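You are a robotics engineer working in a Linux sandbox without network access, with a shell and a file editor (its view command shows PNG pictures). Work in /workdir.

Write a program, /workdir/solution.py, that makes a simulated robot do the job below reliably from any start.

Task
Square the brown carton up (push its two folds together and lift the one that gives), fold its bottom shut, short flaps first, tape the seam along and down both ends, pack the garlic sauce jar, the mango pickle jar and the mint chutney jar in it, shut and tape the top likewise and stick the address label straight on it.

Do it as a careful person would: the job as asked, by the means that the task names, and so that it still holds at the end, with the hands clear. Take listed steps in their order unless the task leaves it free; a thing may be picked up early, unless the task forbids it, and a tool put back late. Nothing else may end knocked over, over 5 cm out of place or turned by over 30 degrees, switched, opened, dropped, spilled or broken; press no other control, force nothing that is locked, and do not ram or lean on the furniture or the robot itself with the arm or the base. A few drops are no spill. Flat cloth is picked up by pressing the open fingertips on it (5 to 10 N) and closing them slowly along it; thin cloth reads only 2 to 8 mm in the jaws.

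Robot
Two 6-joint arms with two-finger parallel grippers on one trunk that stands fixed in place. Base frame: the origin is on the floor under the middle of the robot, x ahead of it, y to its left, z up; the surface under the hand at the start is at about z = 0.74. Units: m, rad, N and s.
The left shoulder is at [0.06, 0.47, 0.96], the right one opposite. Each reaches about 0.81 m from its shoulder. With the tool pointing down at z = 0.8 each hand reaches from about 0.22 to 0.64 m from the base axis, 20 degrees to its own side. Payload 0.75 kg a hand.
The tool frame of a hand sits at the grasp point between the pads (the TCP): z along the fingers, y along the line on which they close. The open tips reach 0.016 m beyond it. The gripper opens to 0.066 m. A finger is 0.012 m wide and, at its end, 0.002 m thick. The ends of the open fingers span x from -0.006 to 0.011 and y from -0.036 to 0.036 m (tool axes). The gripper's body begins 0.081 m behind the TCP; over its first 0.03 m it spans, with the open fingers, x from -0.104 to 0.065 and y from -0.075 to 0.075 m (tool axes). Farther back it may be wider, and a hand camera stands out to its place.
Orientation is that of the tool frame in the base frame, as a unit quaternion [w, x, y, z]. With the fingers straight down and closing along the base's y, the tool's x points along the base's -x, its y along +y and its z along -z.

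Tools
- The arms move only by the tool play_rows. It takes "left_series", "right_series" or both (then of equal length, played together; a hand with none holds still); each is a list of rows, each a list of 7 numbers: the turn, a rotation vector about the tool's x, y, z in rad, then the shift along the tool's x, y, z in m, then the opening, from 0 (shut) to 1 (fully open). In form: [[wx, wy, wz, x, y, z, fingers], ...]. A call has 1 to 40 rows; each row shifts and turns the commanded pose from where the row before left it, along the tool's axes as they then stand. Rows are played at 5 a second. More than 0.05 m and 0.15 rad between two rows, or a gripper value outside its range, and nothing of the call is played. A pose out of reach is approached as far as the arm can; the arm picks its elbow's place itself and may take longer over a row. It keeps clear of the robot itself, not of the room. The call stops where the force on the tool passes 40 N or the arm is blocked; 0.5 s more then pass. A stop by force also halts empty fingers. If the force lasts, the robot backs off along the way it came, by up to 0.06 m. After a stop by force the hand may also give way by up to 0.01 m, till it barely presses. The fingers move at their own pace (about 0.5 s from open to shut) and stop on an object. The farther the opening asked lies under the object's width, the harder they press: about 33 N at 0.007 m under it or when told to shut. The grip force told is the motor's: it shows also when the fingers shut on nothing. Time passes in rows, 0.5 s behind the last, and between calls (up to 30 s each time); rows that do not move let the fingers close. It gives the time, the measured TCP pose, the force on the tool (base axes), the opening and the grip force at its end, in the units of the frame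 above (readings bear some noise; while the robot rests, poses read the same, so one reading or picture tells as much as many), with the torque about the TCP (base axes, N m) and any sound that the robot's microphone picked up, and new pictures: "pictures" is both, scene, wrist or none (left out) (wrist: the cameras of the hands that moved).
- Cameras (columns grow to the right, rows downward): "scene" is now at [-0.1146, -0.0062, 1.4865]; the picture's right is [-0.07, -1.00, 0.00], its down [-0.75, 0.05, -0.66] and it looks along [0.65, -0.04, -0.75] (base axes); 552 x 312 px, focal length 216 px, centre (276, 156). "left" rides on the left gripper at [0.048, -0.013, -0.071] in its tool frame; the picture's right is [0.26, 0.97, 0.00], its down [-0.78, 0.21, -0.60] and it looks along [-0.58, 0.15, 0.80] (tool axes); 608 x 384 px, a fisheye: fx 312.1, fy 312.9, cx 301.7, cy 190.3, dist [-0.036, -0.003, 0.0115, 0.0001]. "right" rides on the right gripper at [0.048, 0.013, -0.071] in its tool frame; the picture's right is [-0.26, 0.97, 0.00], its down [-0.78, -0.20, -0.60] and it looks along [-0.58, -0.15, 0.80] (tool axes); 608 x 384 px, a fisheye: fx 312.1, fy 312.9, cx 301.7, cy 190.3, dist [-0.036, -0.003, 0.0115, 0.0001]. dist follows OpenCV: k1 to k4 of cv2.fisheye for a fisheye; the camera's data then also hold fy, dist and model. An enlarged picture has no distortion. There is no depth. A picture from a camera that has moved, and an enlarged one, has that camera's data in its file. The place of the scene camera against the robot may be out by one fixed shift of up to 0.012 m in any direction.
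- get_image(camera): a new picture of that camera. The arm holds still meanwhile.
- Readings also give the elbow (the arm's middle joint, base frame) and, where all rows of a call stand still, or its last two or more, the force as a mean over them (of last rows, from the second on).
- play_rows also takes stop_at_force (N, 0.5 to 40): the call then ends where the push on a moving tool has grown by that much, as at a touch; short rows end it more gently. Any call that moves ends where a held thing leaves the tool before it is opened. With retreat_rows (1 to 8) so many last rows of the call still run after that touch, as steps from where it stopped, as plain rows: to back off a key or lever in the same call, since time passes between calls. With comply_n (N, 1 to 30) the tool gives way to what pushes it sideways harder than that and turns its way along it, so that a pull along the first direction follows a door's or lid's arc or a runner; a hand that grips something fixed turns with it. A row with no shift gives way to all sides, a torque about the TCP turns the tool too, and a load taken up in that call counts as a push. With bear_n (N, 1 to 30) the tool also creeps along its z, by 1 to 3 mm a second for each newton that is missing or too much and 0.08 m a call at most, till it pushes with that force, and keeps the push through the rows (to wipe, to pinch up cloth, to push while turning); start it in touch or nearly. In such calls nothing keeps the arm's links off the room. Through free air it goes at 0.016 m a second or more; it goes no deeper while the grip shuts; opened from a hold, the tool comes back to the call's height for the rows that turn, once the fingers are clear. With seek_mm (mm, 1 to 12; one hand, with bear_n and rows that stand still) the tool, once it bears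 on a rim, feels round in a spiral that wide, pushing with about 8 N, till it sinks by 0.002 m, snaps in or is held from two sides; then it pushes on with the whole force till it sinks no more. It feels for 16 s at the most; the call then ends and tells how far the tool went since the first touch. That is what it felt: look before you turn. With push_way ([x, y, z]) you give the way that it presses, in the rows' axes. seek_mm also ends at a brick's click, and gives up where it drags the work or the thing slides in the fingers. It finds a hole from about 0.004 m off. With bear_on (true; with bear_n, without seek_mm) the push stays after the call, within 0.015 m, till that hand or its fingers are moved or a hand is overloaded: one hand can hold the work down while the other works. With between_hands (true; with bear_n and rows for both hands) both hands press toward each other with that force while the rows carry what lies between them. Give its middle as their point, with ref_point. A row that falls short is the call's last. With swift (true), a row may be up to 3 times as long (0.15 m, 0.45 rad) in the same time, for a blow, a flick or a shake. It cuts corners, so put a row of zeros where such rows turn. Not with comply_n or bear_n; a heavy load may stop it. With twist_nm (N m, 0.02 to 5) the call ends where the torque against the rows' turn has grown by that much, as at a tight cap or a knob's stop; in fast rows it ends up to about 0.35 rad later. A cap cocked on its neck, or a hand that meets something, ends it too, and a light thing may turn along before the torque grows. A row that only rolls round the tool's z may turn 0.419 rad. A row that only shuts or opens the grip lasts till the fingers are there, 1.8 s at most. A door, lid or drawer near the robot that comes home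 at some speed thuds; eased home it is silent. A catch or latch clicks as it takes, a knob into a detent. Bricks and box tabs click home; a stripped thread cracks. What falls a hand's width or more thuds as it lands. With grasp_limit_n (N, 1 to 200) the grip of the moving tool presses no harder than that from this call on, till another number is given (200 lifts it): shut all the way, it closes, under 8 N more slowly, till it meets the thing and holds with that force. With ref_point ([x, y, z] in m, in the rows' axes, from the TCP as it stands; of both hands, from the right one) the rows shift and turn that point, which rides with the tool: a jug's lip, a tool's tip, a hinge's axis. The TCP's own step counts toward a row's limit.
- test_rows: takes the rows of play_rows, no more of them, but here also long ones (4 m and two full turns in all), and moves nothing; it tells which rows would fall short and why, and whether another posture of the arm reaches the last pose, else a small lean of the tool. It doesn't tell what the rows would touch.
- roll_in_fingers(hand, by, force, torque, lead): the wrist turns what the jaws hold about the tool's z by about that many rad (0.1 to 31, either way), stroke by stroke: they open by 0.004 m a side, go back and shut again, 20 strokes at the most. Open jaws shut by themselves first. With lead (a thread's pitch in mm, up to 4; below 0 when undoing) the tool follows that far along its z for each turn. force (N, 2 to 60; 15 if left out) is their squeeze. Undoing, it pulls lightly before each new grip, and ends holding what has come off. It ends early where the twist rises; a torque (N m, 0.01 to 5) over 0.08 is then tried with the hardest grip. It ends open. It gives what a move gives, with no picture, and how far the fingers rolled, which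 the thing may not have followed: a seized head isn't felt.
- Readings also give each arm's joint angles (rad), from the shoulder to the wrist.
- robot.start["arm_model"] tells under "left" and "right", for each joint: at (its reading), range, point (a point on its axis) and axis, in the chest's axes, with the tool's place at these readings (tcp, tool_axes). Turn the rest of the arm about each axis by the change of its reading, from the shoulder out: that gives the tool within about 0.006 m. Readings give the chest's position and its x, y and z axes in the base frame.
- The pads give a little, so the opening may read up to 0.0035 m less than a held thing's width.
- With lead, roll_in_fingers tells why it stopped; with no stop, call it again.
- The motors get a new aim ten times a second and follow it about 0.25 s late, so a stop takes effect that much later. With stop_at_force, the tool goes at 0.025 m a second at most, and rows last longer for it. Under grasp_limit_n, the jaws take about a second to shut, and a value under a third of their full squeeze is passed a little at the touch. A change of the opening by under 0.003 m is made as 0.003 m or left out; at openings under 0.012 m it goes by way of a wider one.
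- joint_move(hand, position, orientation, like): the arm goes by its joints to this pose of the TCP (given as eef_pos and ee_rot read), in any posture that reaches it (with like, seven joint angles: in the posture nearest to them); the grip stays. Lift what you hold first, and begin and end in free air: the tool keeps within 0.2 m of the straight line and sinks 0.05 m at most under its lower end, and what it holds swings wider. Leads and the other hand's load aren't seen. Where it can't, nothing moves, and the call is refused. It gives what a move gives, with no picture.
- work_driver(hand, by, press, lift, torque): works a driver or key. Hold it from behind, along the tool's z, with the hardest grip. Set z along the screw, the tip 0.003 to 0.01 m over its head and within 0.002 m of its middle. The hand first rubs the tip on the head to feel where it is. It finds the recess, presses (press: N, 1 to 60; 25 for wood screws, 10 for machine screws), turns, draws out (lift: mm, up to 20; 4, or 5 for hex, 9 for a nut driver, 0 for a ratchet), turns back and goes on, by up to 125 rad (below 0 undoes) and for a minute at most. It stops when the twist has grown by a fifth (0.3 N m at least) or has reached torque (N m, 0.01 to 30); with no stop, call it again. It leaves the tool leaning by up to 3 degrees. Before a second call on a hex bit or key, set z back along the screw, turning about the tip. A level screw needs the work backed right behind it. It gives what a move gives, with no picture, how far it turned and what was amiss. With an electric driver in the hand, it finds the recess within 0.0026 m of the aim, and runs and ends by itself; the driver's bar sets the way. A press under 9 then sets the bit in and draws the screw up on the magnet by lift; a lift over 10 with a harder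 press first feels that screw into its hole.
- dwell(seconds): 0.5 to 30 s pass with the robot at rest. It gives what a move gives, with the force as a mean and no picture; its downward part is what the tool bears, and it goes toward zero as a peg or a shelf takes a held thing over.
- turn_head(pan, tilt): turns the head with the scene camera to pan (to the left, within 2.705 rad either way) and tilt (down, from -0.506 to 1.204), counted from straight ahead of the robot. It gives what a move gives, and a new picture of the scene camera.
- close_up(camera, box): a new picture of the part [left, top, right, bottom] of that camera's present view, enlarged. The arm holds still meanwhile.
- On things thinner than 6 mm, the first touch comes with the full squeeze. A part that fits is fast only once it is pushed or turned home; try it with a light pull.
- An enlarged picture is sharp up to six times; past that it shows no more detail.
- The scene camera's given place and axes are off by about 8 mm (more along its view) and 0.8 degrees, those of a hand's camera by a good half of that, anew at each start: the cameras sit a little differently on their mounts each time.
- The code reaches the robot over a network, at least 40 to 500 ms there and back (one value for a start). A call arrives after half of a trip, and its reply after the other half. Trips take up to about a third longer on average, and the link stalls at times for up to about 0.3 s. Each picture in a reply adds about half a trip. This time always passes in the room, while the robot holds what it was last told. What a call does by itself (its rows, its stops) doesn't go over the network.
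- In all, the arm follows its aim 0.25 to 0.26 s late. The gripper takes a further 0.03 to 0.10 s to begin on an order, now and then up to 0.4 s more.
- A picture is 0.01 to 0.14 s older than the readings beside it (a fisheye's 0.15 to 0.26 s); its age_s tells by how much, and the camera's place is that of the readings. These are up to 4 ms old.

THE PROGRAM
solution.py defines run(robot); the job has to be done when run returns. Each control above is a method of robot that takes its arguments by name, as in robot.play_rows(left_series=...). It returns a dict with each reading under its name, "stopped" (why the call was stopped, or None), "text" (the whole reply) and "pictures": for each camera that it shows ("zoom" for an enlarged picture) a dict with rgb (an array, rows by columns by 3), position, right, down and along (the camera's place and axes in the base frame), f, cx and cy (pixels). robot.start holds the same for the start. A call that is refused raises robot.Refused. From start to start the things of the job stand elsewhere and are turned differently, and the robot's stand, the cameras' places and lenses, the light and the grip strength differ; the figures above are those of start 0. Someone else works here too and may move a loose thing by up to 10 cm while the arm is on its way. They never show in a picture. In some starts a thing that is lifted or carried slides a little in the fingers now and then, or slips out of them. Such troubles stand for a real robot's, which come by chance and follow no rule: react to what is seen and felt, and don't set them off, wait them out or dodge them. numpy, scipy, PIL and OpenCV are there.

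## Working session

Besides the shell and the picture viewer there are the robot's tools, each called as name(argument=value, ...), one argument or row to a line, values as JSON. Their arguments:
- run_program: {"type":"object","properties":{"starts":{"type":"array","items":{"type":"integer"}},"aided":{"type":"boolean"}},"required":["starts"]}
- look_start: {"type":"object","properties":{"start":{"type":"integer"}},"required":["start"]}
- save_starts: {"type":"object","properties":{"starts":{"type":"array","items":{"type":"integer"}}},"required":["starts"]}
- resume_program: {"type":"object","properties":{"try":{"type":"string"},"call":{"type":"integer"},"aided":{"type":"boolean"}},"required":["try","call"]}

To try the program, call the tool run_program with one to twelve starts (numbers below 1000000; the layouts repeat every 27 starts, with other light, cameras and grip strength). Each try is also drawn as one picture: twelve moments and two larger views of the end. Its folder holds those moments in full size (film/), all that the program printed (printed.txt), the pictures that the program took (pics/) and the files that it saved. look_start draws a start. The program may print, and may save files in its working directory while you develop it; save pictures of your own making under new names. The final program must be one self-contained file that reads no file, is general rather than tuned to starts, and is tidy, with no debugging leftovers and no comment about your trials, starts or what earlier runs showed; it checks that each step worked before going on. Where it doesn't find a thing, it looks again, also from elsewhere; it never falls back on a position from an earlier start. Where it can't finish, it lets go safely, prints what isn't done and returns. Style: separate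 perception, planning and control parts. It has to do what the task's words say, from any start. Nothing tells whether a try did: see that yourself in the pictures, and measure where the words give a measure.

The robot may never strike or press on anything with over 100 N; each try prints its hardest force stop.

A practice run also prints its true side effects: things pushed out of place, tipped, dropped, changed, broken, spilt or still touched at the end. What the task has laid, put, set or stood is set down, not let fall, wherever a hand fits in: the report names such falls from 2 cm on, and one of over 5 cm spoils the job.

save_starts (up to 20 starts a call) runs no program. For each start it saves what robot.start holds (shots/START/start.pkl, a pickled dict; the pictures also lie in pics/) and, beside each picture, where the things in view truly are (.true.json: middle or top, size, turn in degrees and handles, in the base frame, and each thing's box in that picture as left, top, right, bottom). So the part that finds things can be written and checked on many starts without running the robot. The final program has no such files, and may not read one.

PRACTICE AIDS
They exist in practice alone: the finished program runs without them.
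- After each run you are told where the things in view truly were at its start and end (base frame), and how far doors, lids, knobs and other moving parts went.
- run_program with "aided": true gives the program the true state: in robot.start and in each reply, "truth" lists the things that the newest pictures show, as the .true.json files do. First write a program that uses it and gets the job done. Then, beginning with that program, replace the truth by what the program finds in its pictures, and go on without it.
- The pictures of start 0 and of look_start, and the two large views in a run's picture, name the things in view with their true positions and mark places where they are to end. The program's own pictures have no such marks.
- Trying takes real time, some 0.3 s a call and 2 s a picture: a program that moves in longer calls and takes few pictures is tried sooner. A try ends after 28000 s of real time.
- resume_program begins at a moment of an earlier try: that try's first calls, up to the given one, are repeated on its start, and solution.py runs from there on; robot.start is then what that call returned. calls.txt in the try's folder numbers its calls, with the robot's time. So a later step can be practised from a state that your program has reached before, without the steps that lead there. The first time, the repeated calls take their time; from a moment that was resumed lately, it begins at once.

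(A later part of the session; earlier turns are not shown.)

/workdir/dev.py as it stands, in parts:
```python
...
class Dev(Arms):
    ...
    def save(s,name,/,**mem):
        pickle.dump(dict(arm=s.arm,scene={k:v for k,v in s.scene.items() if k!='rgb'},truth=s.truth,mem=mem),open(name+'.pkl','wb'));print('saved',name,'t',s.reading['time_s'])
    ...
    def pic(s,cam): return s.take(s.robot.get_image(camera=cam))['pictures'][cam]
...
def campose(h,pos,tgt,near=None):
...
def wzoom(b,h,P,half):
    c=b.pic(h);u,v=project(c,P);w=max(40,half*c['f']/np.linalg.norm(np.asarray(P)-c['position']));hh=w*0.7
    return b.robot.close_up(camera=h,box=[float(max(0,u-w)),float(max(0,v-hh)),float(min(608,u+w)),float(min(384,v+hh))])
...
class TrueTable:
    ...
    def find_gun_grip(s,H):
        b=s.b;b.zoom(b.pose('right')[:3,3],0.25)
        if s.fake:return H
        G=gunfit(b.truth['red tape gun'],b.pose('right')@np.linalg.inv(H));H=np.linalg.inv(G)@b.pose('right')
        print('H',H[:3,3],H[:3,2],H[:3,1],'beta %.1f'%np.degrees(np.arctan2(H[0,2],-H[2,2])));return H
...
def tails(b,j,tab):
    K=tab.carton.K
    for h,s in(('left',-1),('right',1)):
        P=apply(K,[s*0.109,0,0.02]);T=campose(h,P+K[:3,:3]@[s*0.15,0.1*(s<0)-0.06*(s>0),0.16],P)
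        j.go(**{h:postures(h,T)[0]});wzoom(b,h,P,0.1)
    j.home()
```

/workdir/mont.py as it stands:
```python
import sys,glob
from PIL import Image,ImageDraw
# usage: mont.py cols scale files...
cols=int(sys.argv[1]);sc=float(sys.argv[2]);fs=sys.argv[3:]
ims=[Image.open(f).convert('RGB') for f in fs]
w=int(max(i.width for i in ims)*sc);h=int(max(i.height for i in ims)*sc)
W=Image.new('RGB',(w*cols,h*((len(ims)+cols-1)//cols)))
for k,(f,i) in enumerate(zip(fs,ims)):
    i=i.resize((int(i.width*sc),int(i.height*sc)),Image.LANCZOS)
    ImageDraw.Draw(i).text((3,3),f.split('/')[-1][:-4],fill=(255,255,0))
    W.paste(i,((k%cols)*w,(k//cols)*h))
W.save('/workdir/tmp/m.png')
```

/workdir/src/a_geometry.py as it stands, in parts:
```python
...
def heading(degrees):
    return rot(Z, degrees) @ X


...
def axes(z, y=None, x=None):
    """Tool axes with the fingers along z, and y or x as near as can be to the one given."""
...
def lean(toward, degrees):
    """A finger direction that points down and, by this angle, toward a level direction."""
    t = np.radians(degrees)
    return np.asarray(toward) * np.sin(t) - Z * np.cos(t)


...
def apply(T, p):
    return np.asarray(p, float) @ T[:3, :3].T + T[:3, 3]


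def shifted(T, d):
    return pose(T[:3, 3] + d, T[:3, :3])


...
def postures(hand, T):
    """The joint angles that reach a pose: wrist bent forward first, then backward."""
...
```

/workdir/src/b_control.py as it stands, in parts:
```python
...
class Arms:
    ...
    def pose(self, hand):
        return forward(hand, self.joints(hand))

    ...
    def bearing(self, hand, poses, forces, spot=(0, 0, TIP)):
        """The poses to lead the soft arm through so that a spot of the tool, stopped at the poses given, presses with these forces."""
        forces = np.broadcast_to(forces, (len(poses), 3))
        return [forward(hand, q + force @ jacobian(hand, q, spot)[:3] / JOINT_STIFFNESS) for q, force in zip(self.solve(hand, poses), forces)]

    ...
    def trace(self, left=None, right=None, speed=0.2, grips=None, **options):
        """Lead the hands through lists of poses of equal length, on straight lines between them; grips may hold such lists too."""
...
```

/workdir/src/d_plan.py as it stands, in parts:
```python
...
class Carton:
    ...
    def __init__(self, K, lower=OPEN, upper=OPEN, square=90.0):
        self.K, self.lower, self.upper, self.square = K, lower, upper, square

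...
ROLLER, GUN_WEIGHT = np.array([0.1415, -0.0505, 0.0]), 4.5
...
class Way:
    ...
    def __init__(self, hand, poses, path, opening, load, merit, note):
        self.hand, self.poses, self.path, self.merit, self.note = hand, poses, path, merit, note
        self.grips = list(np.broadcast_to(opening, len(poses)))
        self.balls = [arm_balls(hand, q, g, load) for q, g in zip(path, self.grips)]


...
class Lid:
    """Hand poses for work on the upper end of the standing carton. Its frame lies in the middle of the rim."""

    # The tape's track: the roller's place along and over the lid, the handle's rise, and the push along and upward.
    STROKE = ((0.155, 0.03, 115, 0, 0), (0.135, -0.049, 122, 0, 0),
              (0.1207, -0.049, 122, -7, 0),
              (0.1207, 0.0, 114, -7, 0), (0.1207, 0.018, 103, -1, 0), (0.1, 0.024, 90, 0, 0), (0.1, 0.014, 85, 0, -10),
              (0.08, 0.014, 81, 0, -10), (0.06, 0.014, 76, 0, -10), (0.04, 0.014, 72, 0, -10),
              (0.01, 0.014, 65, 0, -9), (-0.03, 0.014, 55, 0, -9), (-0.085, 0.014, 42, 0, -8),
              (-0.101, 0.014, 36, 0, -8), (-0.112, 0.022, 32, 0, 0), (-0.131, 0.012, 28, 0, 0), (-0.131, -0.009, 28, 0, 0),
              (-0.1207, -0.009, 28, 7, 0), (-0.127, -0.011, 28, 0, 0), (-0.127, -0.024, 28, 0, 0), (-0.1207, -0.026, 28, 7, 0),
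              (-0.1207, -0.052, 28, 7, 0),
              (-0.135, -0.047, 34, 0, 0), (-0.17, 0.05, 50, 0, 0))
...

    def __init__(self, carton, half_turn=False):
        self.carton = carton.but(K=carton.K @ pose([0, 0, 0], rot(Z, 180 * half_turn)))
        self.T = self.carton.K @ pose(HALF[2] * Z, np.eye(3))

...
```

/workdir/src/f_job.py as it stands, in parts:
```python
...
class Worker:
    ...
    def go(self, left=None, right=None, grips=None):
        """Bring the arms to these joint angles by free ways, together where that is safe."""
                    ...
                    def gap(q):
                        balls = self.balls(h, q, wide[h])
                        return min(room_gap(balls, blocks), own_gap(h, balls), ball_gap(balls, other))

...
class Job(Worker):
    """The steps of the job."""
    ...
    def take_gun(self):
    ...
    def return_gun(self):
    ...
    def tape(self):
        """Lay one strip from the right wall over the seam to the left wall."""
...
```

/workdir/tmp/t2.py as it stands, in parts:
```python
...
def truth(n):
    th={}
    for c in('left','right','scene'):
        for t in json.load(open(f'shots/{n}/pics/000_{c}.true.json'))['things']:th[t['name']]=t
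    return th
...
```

View /workdir/tmp/m.png

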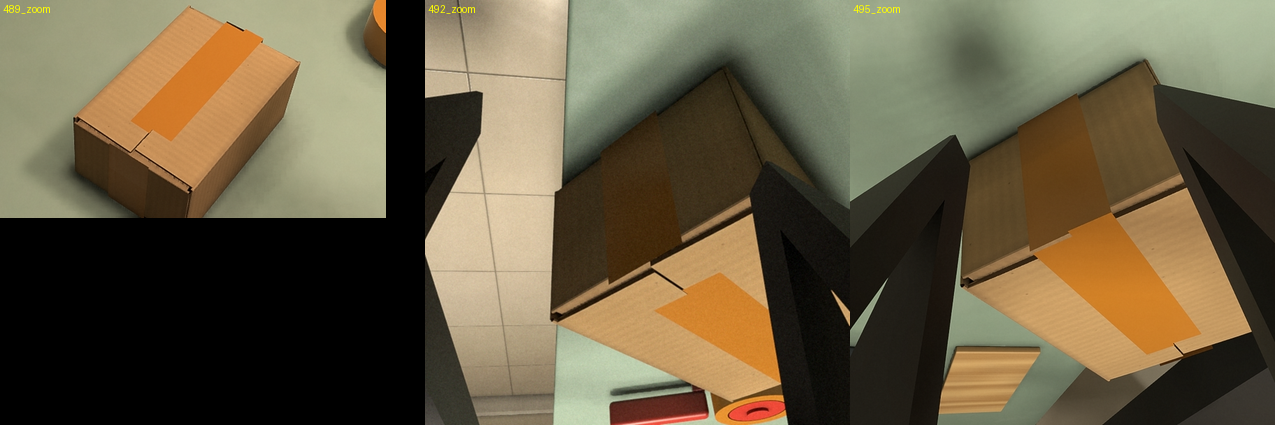

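```bash
cd /workdir
python3 - <<'E'
s=open('src/d_plan.py').read()
a=s.index("    STROKE = (");b=s.index("    def __init__(self, carton, half_turn")
s=s[:a]+'''    STROKE = ((0.155, 0.03, 115, 0, 0), (0.135, -0.048, 122, 0, 0),
              (0.1207, -0.048, 122, -5, 0),
              (0.1207, -0.003, 116, -4.5, 0), (0.1227, 0.018, 105, 0, 0), (0.104, 0.024, 90, 0, 0), (0.102, 0.014, 85, 0, -7),
              (0.08, 0.014, 81, 0, -8), (0.06, 0.014, 76, 0, -8), (0.04, 0.014, 72, 0, -8),
              (0.01, 0.014, 65, 0, -8), (-0.03, 0.014, 56, 0, -7), (-0.08, 0.014, 46, 0, -6),
              (-0.108, 0.014, 42, 0, -6), (-0.118, 0.018, 36, 0, 0), (-0.131, 0.01, 28, 0, 0), (-0.131, -0.008, 28, 0, 0),
              (-0.1207, -0.008, 28, 5.5, 0), (-0.127, -0.01, 28, 0, 0), (-0.127, -0.024, 28, 0, 0), (-0.1207, -0.026, 28, 5.5, 0),
              (-0.1207, -0.051, 28, 5.5, 0),
              (-0.135, -0.047, 34, 0, 0), (-0.17, 0.05, 50, 0, 0))
    FIRST, TACKED, CROSSED, OVER, LAST = 2, 10, 13, 17, 21

'''+s[b:]
open('src/d_plan.py','w').write(s)
E
cat > solution.py <<'E'
import sys
sys.path.insert(0,'/workdir')
from dev import *
def run(robot):
    b=Dev(robot,'/workdir/runs/073_start0/shifted.pkl');tab=TrueTable(b,b.mem['carton']);j=Job(b,tab);tab.jars={}
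    tab.gun=pose([0.486,-0.479,0.767],rot(Z,13))
    note=b.gun_note
    def gn(i,lid,H):
        note(i,lid,H);b.pic('right')
        if not tab.fake:pickle.dump((b.pose('right'),b.truth['red tape gun'],b.gap('right')),open('g%d.pkl'%i,'wb'))
    b.gun_note=gn
    j.tape()
    tails(b,j,tab)
    b.save('sealed',carton=tab.carton)
    t=b.truth['address label'];print(t);P=np.array(t['centre']);d=heading(t['yaw']+90)
    T=campose('left',P-0.16*d+[0,0.08,0.06],P);j.go(left=postures('left',T)[0]);wzoom(b,'left',P,0.08)
    T=campose('left',P-0.05*d+[0,0.0,0.2],P);j.go(left=postures('left',T)[0]);wzoom(b,'left',P,0.09)
E
time python3 fake.py 0 runs/073_start0/shifted.pkl | cut -c1-220 | tail -3
```

```text
saved sealed t 123.4
{'name': 'address label', 'centre': [0.56, 0.224, 0.815], 'size': [0.062, 0.1, 0.0], 'yaw': -101.0, 'tilt': 0, 'foot_top_z': [0.814, 0.816]}
dry run ok: t=130 calls=43
real	0m2.623s
user	0m2.211s
sys	0m0.358s
```

resume_program(
  try="073_start0",
  call=381,
  aided=true,
)

```text
start 0: the program ran to its end; ended at 867 s after 70 calls; force stops 0; side effects: none; picture: runs/075_start0/film.png
truly, at the start (base frame, m): brown carton middle [0.442, -0.068, 0.742], turned -69.0 degrees; garlic sauce jar middle [0.42, 0.348, 0.782], turned -90.0 degrees; brown carton inside top [0.401, -0.085, 0.813], turned -69.0 degrees; mango pickle jar middle [0.42, 0.268, 0.782], turned -90.0 degrees; mint chutney jar middle [0.42, 0.188, 0.782], turned -90.0 degrees; address label middle [0.56, 0.224, 0.815], turned -101.0 degrees; brown carton left bottom flap middle [0.353, -0.066, 0.748], turned to 0.0 degrees (shut 90.0, open 0.0); brown carton front bottom flap middle [0.362, -0.1, 0.742], turned to 0.0 degrees (shut 90.0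, open 0.0); brown carton left wall middle [0.429, -0.036, 0.748], turned to 2.0 degrees (shut 90.0, open 0.0); brown carton left top flap middle [0.506, -0.006, 0.748], turned to 0.0 degrees (shut 90.0, open 0.0); brown carton front top flap middle [0.523, -0.037, 0.742], turned to 0.0 degrees (shut 90.0, open 0.0); brown carton back bottom flap middle [0.413, -0.23, 0.751], turned to 0.0 degrees (shut 90.0, open 0.0); brown carton back wall middle [0.493, -0.199, 0.751], turned to 178.0 degrees (shut 90.0, open 0.0); preserves board middle [0.42, 0.268, 0.744], turned -90.0 degrees; brown carton back top flap middle [0.574, -0.167, 0.751], turned to 0.0 degrees (shut 90.0, open 0.0); label feeder middle [0.592, 0.217, 0.777], turned -101.0 degrees
truly, at the end (base frame, m): brown carton middle [0.438, -0.084, 0.792], turned -43.0 degrees; address label middle [0.56, 0.224, 0.815], turned -101.0 degrees; label feeder middle [0.592, 0.217, 0.777], turned -101.0 degrees; preserves board middle [0.42, 0.268, 0.744], turned -90.0 degrees; red napkin middle [0.628, 0.426, 0.755], its own corners [[0.659, 0.46, 0.741], [0.709, 0.41, 0.741], [0.672, 0.348, 0.741], [0.536, 0.502, 0.741]], 32% lying open; brown carton back top flap middle [0.368, -0.167, 0.843], turned to 90.0 degrees (shut 90.0, open 0.0); brown carton front top flap middle [0.413, -0.11, 0.843], turned to 90.3 degrees (shut 90.0, open 0.0); brown carton back wall middle [0.344, -0.193, 0.792], turned to 92.3 degrees (shut 90.0, open 0.0); brown carton left top flap middle [0.34, -0.089, 0.839], turned to 90.0 degrees (shut 90.0, open 0.0); brown carton right top flap middle [0.442, -0.188, 0.839], turned to 90.0 degrees (shut 90.0, open 0.0); brown carton left wall middle [0.312, -0.066, 0.792], turned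 to 87.7 degrees (shut 90.0, open 0.0); brown carton front bottom flap middle [0.413, -0.11, 0.742], turned to 90.0 degrees (shut 90.0, open 0.0); red tape gun middle [0.494, -0.473, 0.769], turned 15.0 degrees; brown carton right wall middle [0.469, -0.212, 0.792], turned to 87.7 degrees (shut 90.0, open 0.0)
truly, parts that move: brown carton left bottom flap turns from 90 (shut) to 0 (open) degrees: 0 at the start, 0 to 89.7 on the way, 89.7 at the end; brown carton front bottom flap turns from 90 (shut) to 0 (open) degrees: 0 at the start, 0 to 90 on the way, 90 at the end; brown carton left wall turns from 90 (shut) to 0 (open) degrees: 2 at the start, 2 to 87.7 on the way, 87.7 at the end; brown carton left top flap turns from 90 (shut) to 0 (open) degrees: 0 at the start, 0 to 90 on the way, 90 at the end; brown carton front top flap turns from 90 (shut) to 0 (open) degrees: 0 at the start, 0 to 90.3 on the way, 90.3 at the end; brown carton back bottom flap turns from 90 (shut) to 0 (open) degrees: 0 at the start, 0 to 0 on the way, 0 at the end; brown carton back wall turns from 90 (shut) to 0 (open) degrees: 178 at the start, 92.3 to 178 on the way, 92.3 at the end; brown carton back top flap turns from 90 (shut) to 0 (open) degrees: 0 at the start, 0 to 90.3 on the way, 90 at the end
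gun [(0, 0.76)]
H [-0.046  -0.0145 -0.0091] [ 0.5757  0.027  -0.8172] [-0.0058 -0.9993 -0.0371] beta 35.2
tape [(None, 0.62), ((-0.06, 0, 0, 40, -1), 0.8), ((0.03, 0.05, -50, 60, 1), 0.46)]
H [-0.0466 -0.0189 -0.012 ] [ 0.578   0.0238 -0.8157] [-0.0023 -0.9995 -0.0308] beta 35.3
1 read [135.  -0. -49.] true [134.   3. -49.] beta 35.8 t6 -0.15 0.0219 [] [0.438, -0.085] -43.0
2 read [118.   1. -47.] true [119.   3. -48.] beta 35.7 t6 -0.65 0.0219 ['rip'] [0.438, -0.085] -43.0
3 read [41. -1. 14.] true [56. -6. 14.] beta 34.3 t6 -0.06 0.0227 ['snap', 'rip', 'rip'] [0.438, -0.084] -43.0
10 read [-81.  -3.   9.] true [-68.  -4.  15.] beta 35.4 t6 -0.08 0.0227 ['rip', 'rip', 'rip'] [0.438, -0.084] -43.0
13 read [-128.   -3.  -11.] true [-126.   -1.  -14.] beta 36.9 t6 0.28 0.0219 ['rip'] [0.438, -0.084] -43.0
17 read [-120.   -0.   -2.] true [-123.    1.  -13.] beta 36.2 t6 0.71 0.0221 ['rip'] [0.438, -0.084] -43.0
18 read [-120.    0.  -18.] true [-124.    2.  -30.] beta 36.1 t6 0.72 0.0221 ['rip'] [0.438, -0.084] -43.0
21 read [-120.   -1.  -40.] true [-124.    0.  -53.] beta 36.0 t6 0.51 0.0221 ['rip', 'snap', 'rip'] [0.438, -0.084] -43.0
22 read [-169.    2.   51.] true [-179.    3.   41.] beta 35.9 t6 0.25 0.0221 ['snap'] [0.438, -0.084] -43.0
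H [-0.0501 -0.015  -0.0147] [ 0.582   0.0227 -0.8129] [ 0.0434 -0.9991  0.0031] beta 35.6
carton moved by [-1.  2. -0.] yaw -0.1 turn 0.2
    sq=87.7 bt=90 ft=90.3 lt=90 rt=90 C[0.438, -0.084, 0.792] y-43 t90
saved sealed t 859.1
{'name': 'address label', 'centre': [0.56, 0.224, 0.815], 'size': [0.062, 0.1, 0.0], 'yaw': -101.0, 'tilt': 0, 'foot_top_z': [0.814, 0.816]}
```

```bash
cd /workdir && python3 mont.py 3 0.75 $(ls runs/075_start0/pics/*zoom*.png | tail -5) $(ls runs/075_start0/pics/*right*.png | sed -n 4p)
```

```text
(no output)
```

View /workdir/tmp/m.png

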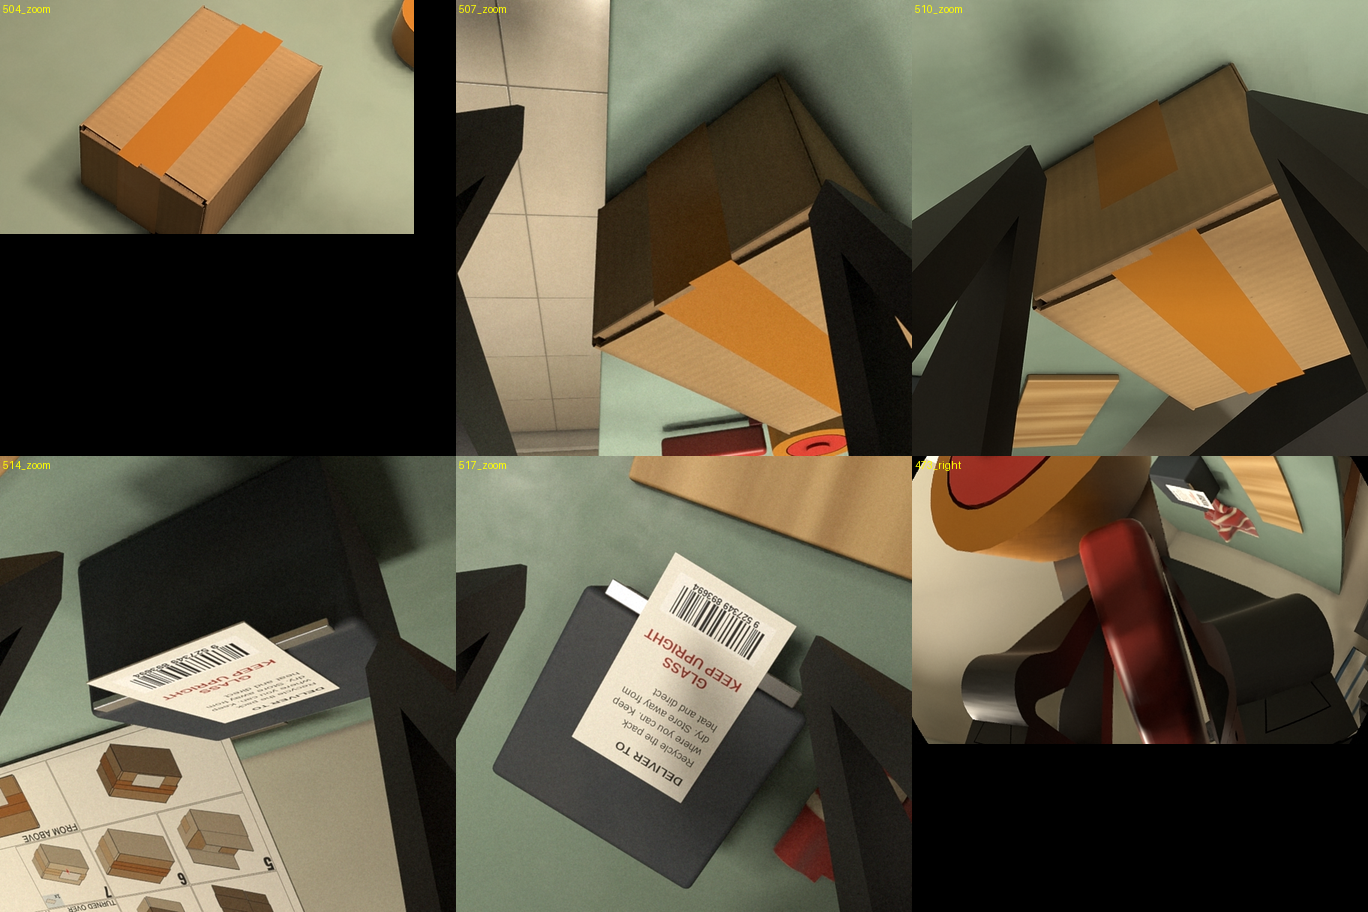

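```bash
cd /workdir && grep -n "saved" runs/075_start0/printed.txt; tail -9 runs/075_start0/calls.txt; cat > solution.py <<'E'
import sys
sys.path.insert(0,'/workdir')
from dev import *
import f_job
def run(robot):
    b=Dev(robot,'/workdir/runs/075_start0/sealed.pkl');tab=TrueTable(b,b.mem['carton']);j=Job(b,tab);tab.jars={}
    tab.gun=pose([0.494,-0.473,0.769],rot(Z,15));lid=Lid(tab.carton)
    for g,d,sl in((-0.036,0.0,35),(-0.036,-0.008,35),(-0.05,0.0,35),(-0.036,0.006,35),(-0.036,0.0,44)):
        f_job.GUN_GRIP=pose([g,-0.017,d],axes(lean(X,sl),y=-Y));print('===',g,d,sl)
        j.take_gun()
        T=lambda z:lid.T@put(ROLLER,[-0.05,0,z],rot(Y,40)@np.column_stack([X,Z,-Y]))@j.gun_grip
        j.go(right=postures('right',T(0.05))[0]);j.gun_grip=H=tab.find_gun_grip(j.gun_grip);spot=apply(np.linalg.inv(H),ROLLER)
        for f in(4,7,10,0):
            b.trace(right=b.bearing('right',[T(0.014 if f else 0.04)],-f*Z,spot),speed=0.05);b.gun_note(f,lid,H)
        j.return_gun()
        if not tab.fake:t=b.truth['red tape gun'];tab.gun=pose(t['centre'],rot(Z,t['yaw']))
E
python3 fake.py 0 runs/075_start0/sealed.pkl | tail -3
```

```text
17:saved sealed t 859.1
443 854.5 s get_image
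444 854.7 s close_up
445 859.1 s play_rows
446 862.0 s play_rows
447 862.2 s get_image
448 862.4 s close_up
449 865.9 s play_rows
450 866.1 s get_image
451 866.4 s close_up
10 read [-57.  -3.   3.] t6 0.00 0.0 [] [0.438, -0.084] -43.0
0 read [-48.   2.  47.] t6 0.00 0.0 [] [0.438, -0.084] -43.0
dry run ok: t=190 calls=86
```

```bash
cd /workdir && ls && cat solution.py && wc -l src/*.py dev.py
```

```text
__pycache__
dev.py
fake.py
film.sh
last.sh
lib.py
mont.py
pics
runs
shots
solution.py
src
start0
tmp
import sys
sys.path.insert(0,'/workdir')
from dev import *
import f_job
def run(robot):
    b=Dev(robot,'/workdir/runs/075_start0/sealed.pkl');tab=TrueTable(b,b.mem['carton']);j=Job(b,tab);tab.jars={}
    tab.gun=pose([0.494,-0.473,0.769],rot(Z,15));lid=Lid(tab.carton)
    for g,d,sl in((-0.036,0.0,35),(-0.036,-0.008,35),(-0.05,0.0,35),(-0.036,0.006,35),(-0.036,0.0,44)):
        f_job.GUN_GRIP=pose([g,-0.017,d],axes(lean(X,sl),y=-Y));print('===',g,d,sl)
        j.take_gun()
        T=lambda z:lid.T@put(ROLLER,[-0.05,0,z],rot(Y,40)@np.column_stack([X,Z,-Y]))@j.gun_grip
        j.go(right=postures('right',T(0.05))[0]);j.gun_grip=H=tab.find_gun_grip(j.gun_grip);spot=apply(np.linalg.inv(H),ROLLER)
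        for f in(4,7,10,0):
            b.trace(right=b.bearing('right',[T(0.014 if f else 0.04)],-f*Z,spot),speed=0.05);b.gun_note(f,lid,H)
        j.return_gun()
        if not tab.fake:t=b.truth['red tape gun'];tab.gun=pose(t['centre'],rot(Z,t['yaw']))
  187 src/a_geometry.py
  229 src/b_control.py
  132 src/c_space.py
  415 src/d_plan.py
  165 src/e_see.py
  255 src/f_job.py
  197 dev.py
 1580 total
```

resume_program(
  try="075_start0",
  call=445,
  aided=true,
)

```text
start 0: the program ran to its end; ended at 1087 s after 124 calls; force stops 0; side effects: none; picture: runs/076_start0/film.png
truly, at the start (base frame, m): brown carton middle [0.442, -0.068, 0.742], turned -69.0 degrees; garlic sauce jar middle [0.42, 0.348, 0.782], turned -90.0 degrees; brown carton inside top [0.401, -0.085, 0.813], turned -69.0 degrees; mango pickle jar middle [0.42, 0.268, 0.782], turned -90.0 degrees; mint chutney jar middle [0.42, 0.188, 0.782], turned -90.0 degrees; address label middle [0.56, 0.224, 0.815], turned -101.0 degrees; brown carton left bottom flap middle [0.353, -0.066, 0.748], turned to 0.0 degrees (shut 90.0, open 0.0); brown carton front bottom flap middle [0.362, -0.1, 0.742], turned to 0.0 degrees (shut 90.0, open 0.0); brown carton left wall middle [0.429, -0.036, 0.748], turned to 2.0 degrees (shut 90.0, open 0.0); brown carton left top flap middle [0.506, -0.006, 0.748], turned to 0.0 degrees (shut 90.0, open 0.0); brown carton front top flap middle [0.523, -0.037, 0.742], turned to 0.0 degrees (shut 90.0, open 0.0); brown carton back bottom flap middle [0.413, -0.23, 0.751], turned to 0.0 degrees (shut 90.0, open 0.0); brown carton back wall middle [0.493, -0.199, 0.751], turned to 178.0 degrees (shut 90.0, open 0.0); preserves board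 middle [0.42, 0.268, 0.744], turned -90.0 degrees; brown carton back top flap middle [0.574, -0.167, 0.751], turned to 0.0 degrees (shut 90.0, open 0.0); label feeder middle [0.592, 0.217, 0.777], turned -101.0 degrees
truly, at the end (base frame, m): brown carton middle [0.438, -0.084, 0.792], turned -43.0 degrees; address label middle [0.56, 0.224, 0.815], turned -101.0 degrees; red tape gun middle [0.522, -0.443, 0.769], turned 27.0 degrees; brown carton right wall middle [0.469, -0.212, 0.792], turned to 87.7 degrees (shut 90.0, open 0.0); brown carton right top flap middle [0.442, -0.188, 0.839], turned to 89.9 degrees (shut 90.0, open 0.0); striped tea towel middle [0.016, 0.63, 0.987], its own corners [[0.157, 0.637, 0.862], [-0.118, 0.643, 0.861], [-0.118, 0.621, 0.87], [0.156, 0.625, 0.869]], 6% lying open; brown carton back wall middle [0.344, -0.193, 0.792], turned to 92.3 degrees (shut 90.0, open 0.0); brown carton back top flap middle [0.368, -0.167, 0.843], turned to 90.1 degrees (shut 90.0, open 0.0); brown carton front top flap middle [0.413, -0.11, 0.843], turned to 90.2 degrees (shut 90.0, open 0.0); preserves board middle [0.42, 0.268, 0.744], turned -90.0 degrees; brown carton left top flap middle [0.34, -0.089, 0.839], turned to 89.9 degrees (shut 90.0, open 0.0); carton leaflet middle [0.802, -0.165, 0.873], turned -102.0 degrees
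truly, parts that move: brown carton left bottom flap turns from 90 (shut) to 0 (open) degrees: 0 at the start, 0 to 0 on the way, 0 at the end; brown carton front bottom flap turns from 90 (shut) to 0 (open) degrees: 0 at the start, 0 to 0 on the way, 0 at the end; brown carton left wall turns from 90 (shut) to 0 (open) degrees: 2 at the start, 2 to 87.7 on the way, 87.7 at the end; brown carton left top flap turns from 90 (shut) to 0 (open) degrees: 0 at the start, 0 to 90 on the way, 89.9 at the end; brown carton front top flap turns from 90 (shut) to 0 (open) degrees: 0 at the start, 0 to 90.3 on the way, 90.2 at the end; brown carton back bottom flap turns from 90 (shut) to 0 (open) degrees: 0 at the start, 0 to 0 on the way, 0 at the end; brown carton back wall turns from 90 (shut) to 0 (open) degrees: 178 at the start, 92.3 to 178 on the way, 92.3 at the end; brown carton back top flap turns from 90 (shut) to 0 (open) degrees: 0 at the start, 0 to 90.3 on the way, 90.1 at the end
[-0.0157 -0.9999 -0.0054] beta 35.3
4 read [-50.   3.  15.] true [-48.   3.  16.] beta 35.1 t6 -0.11 0.0216 ['rip', 'snap', 'rip', 'snap', 'rip'] [0.438, -0.084] -43.0
7 read [-51.   3.  14.] true [-50.   3.  15.] beta 35.2 t6 -0.58 0.0216 ['rip', 'snap', 'rip', 'snap', 'rip'] [0.438, -0.084] -43.0
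10 read [-54.   4.  12.] true [-49.   3.  16.] beta 35.1 t6 -0.70 0.0219 ['rip', 'snap', 'rip', 'snap', 'rip'] [0.438, -0.084] -43.0
0 read [-50.   1.  36.] true [-50.   3.  37.] beta 35.8 t6 0.18 0.0216 ['rip', 'snap', 'rip', 'snap', 'rip'] [0.438, -0.084] -43.0
H [-0.0493 -0.0153 -0.0041] [ 0.5856 -0.0063 -0.8106] [-0.0176 -0.9998 -0.0049] beta 35.8
=== -0.036 0.006 35
gun [(12, 0.59)]
H [-0.0352 -0.0155  0.0069] [ 0.5803  0.0013 -0.8144] [ 0.0082 -1.      0.0042] beta 35.5
H [-0.0379 -0.0143  0.0024] [ 0.5793  0.0068 -0.8151] [-0.004  -0.9999 -0.0112] beta 35.4
4 read [-50.   2.  14.] true [-49.   4.  16.] beta 36.0 t6 -0.18 0.0216 ['rip', 'snap', 'rip', 'snap', 'rip', 'snap', 'rip'] [0.438, -0.084] -43.0
7 read [-50.   2.  12.] true [-49.   3.  16.] beta 35.8 t6 -0.50 0.0216 ['rip', 'snap', 'rip', 'snap', 'rip', 'snap', 'rip'] [0.438, -0.084] -43.0
10 read [-52.   2.  11.] true [-50.   3.  15.] beta 35.7 t6 -0.64 0.0216 ['rip', 'snap', 'rip', 'snap', 'rip', 'snap', 'rip'] [0.438, -0.084] -43.0
0 read [-46.  -1.  38.] true [-45.   1.  41.] beta 35.8 t6 0.17 0.0216 ['rip', 'snap', 'rip', 'snap', 'rip', 'snap', 'rip'] [0.438, -0.084] -43.0
H [-0.0354 -0.0157  0.0024] [ 0.581  -0.0105 -0.8138] [-0.0152 -0.9999  0.0021] beta 35.5
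=== -0.036 0.0 44
gun [(0, 1.0)]
H [-0.0415 -0.0152 -0.0018] [ 0.6893  0.0336 -0.7237] [ 0.0074 -0.9992 -0.0393] beta 43.6
H [-0.0439 -0.0145 -0.005 ] [ 0.6979  0.0054 -0.7162] [-0.0114 -0.9998 -0.0186] beta 44.3
4 read [-51.   0.  15.] true [-53.   3.  15.] beta 45.0 t6 -0.12 0.0216 ['rip', 'snap', 'rip', 'snap', 'rip', 'snap', 'rip', 'snap', 'rip'] [0.438, -0.084] -43.0
7 read [-52.   1.  13.] true [-51.   1.  15.] beta 44.4 t6 -0.44 0.0216 ['rip', 'snap', 'rip', 'snap', 'rip', 'snap', 'rip', 'snap', 'rip'] [0.438, -0.084] -43.0
10 read [-52.   1.  12.] true [-50.   2.  16.] beta 44.3 t6 -0.65 0.0216 ['rip', 'snap', 'rip', 'snap', 'rip', 'snap', 'rip', 'snap', 'rip'] [0.438, -0.084] -43.0
0 read [-49.  -1.  37.] true [-49.  -0.  38.] beta 44.5 t6 0.21 0.0216 ['rip', 'snap', 'rip', 'snap', 'rip', 'snap', 'rip', 'snap', 'rip'] [0.438, -0.084] -43.0
H [-0.0423 -0.0153 -0.0053] [ 0.7012 -0.0105 -0.7129] [-0.0248 -0.9996 -0.0096] beta 44.5
```

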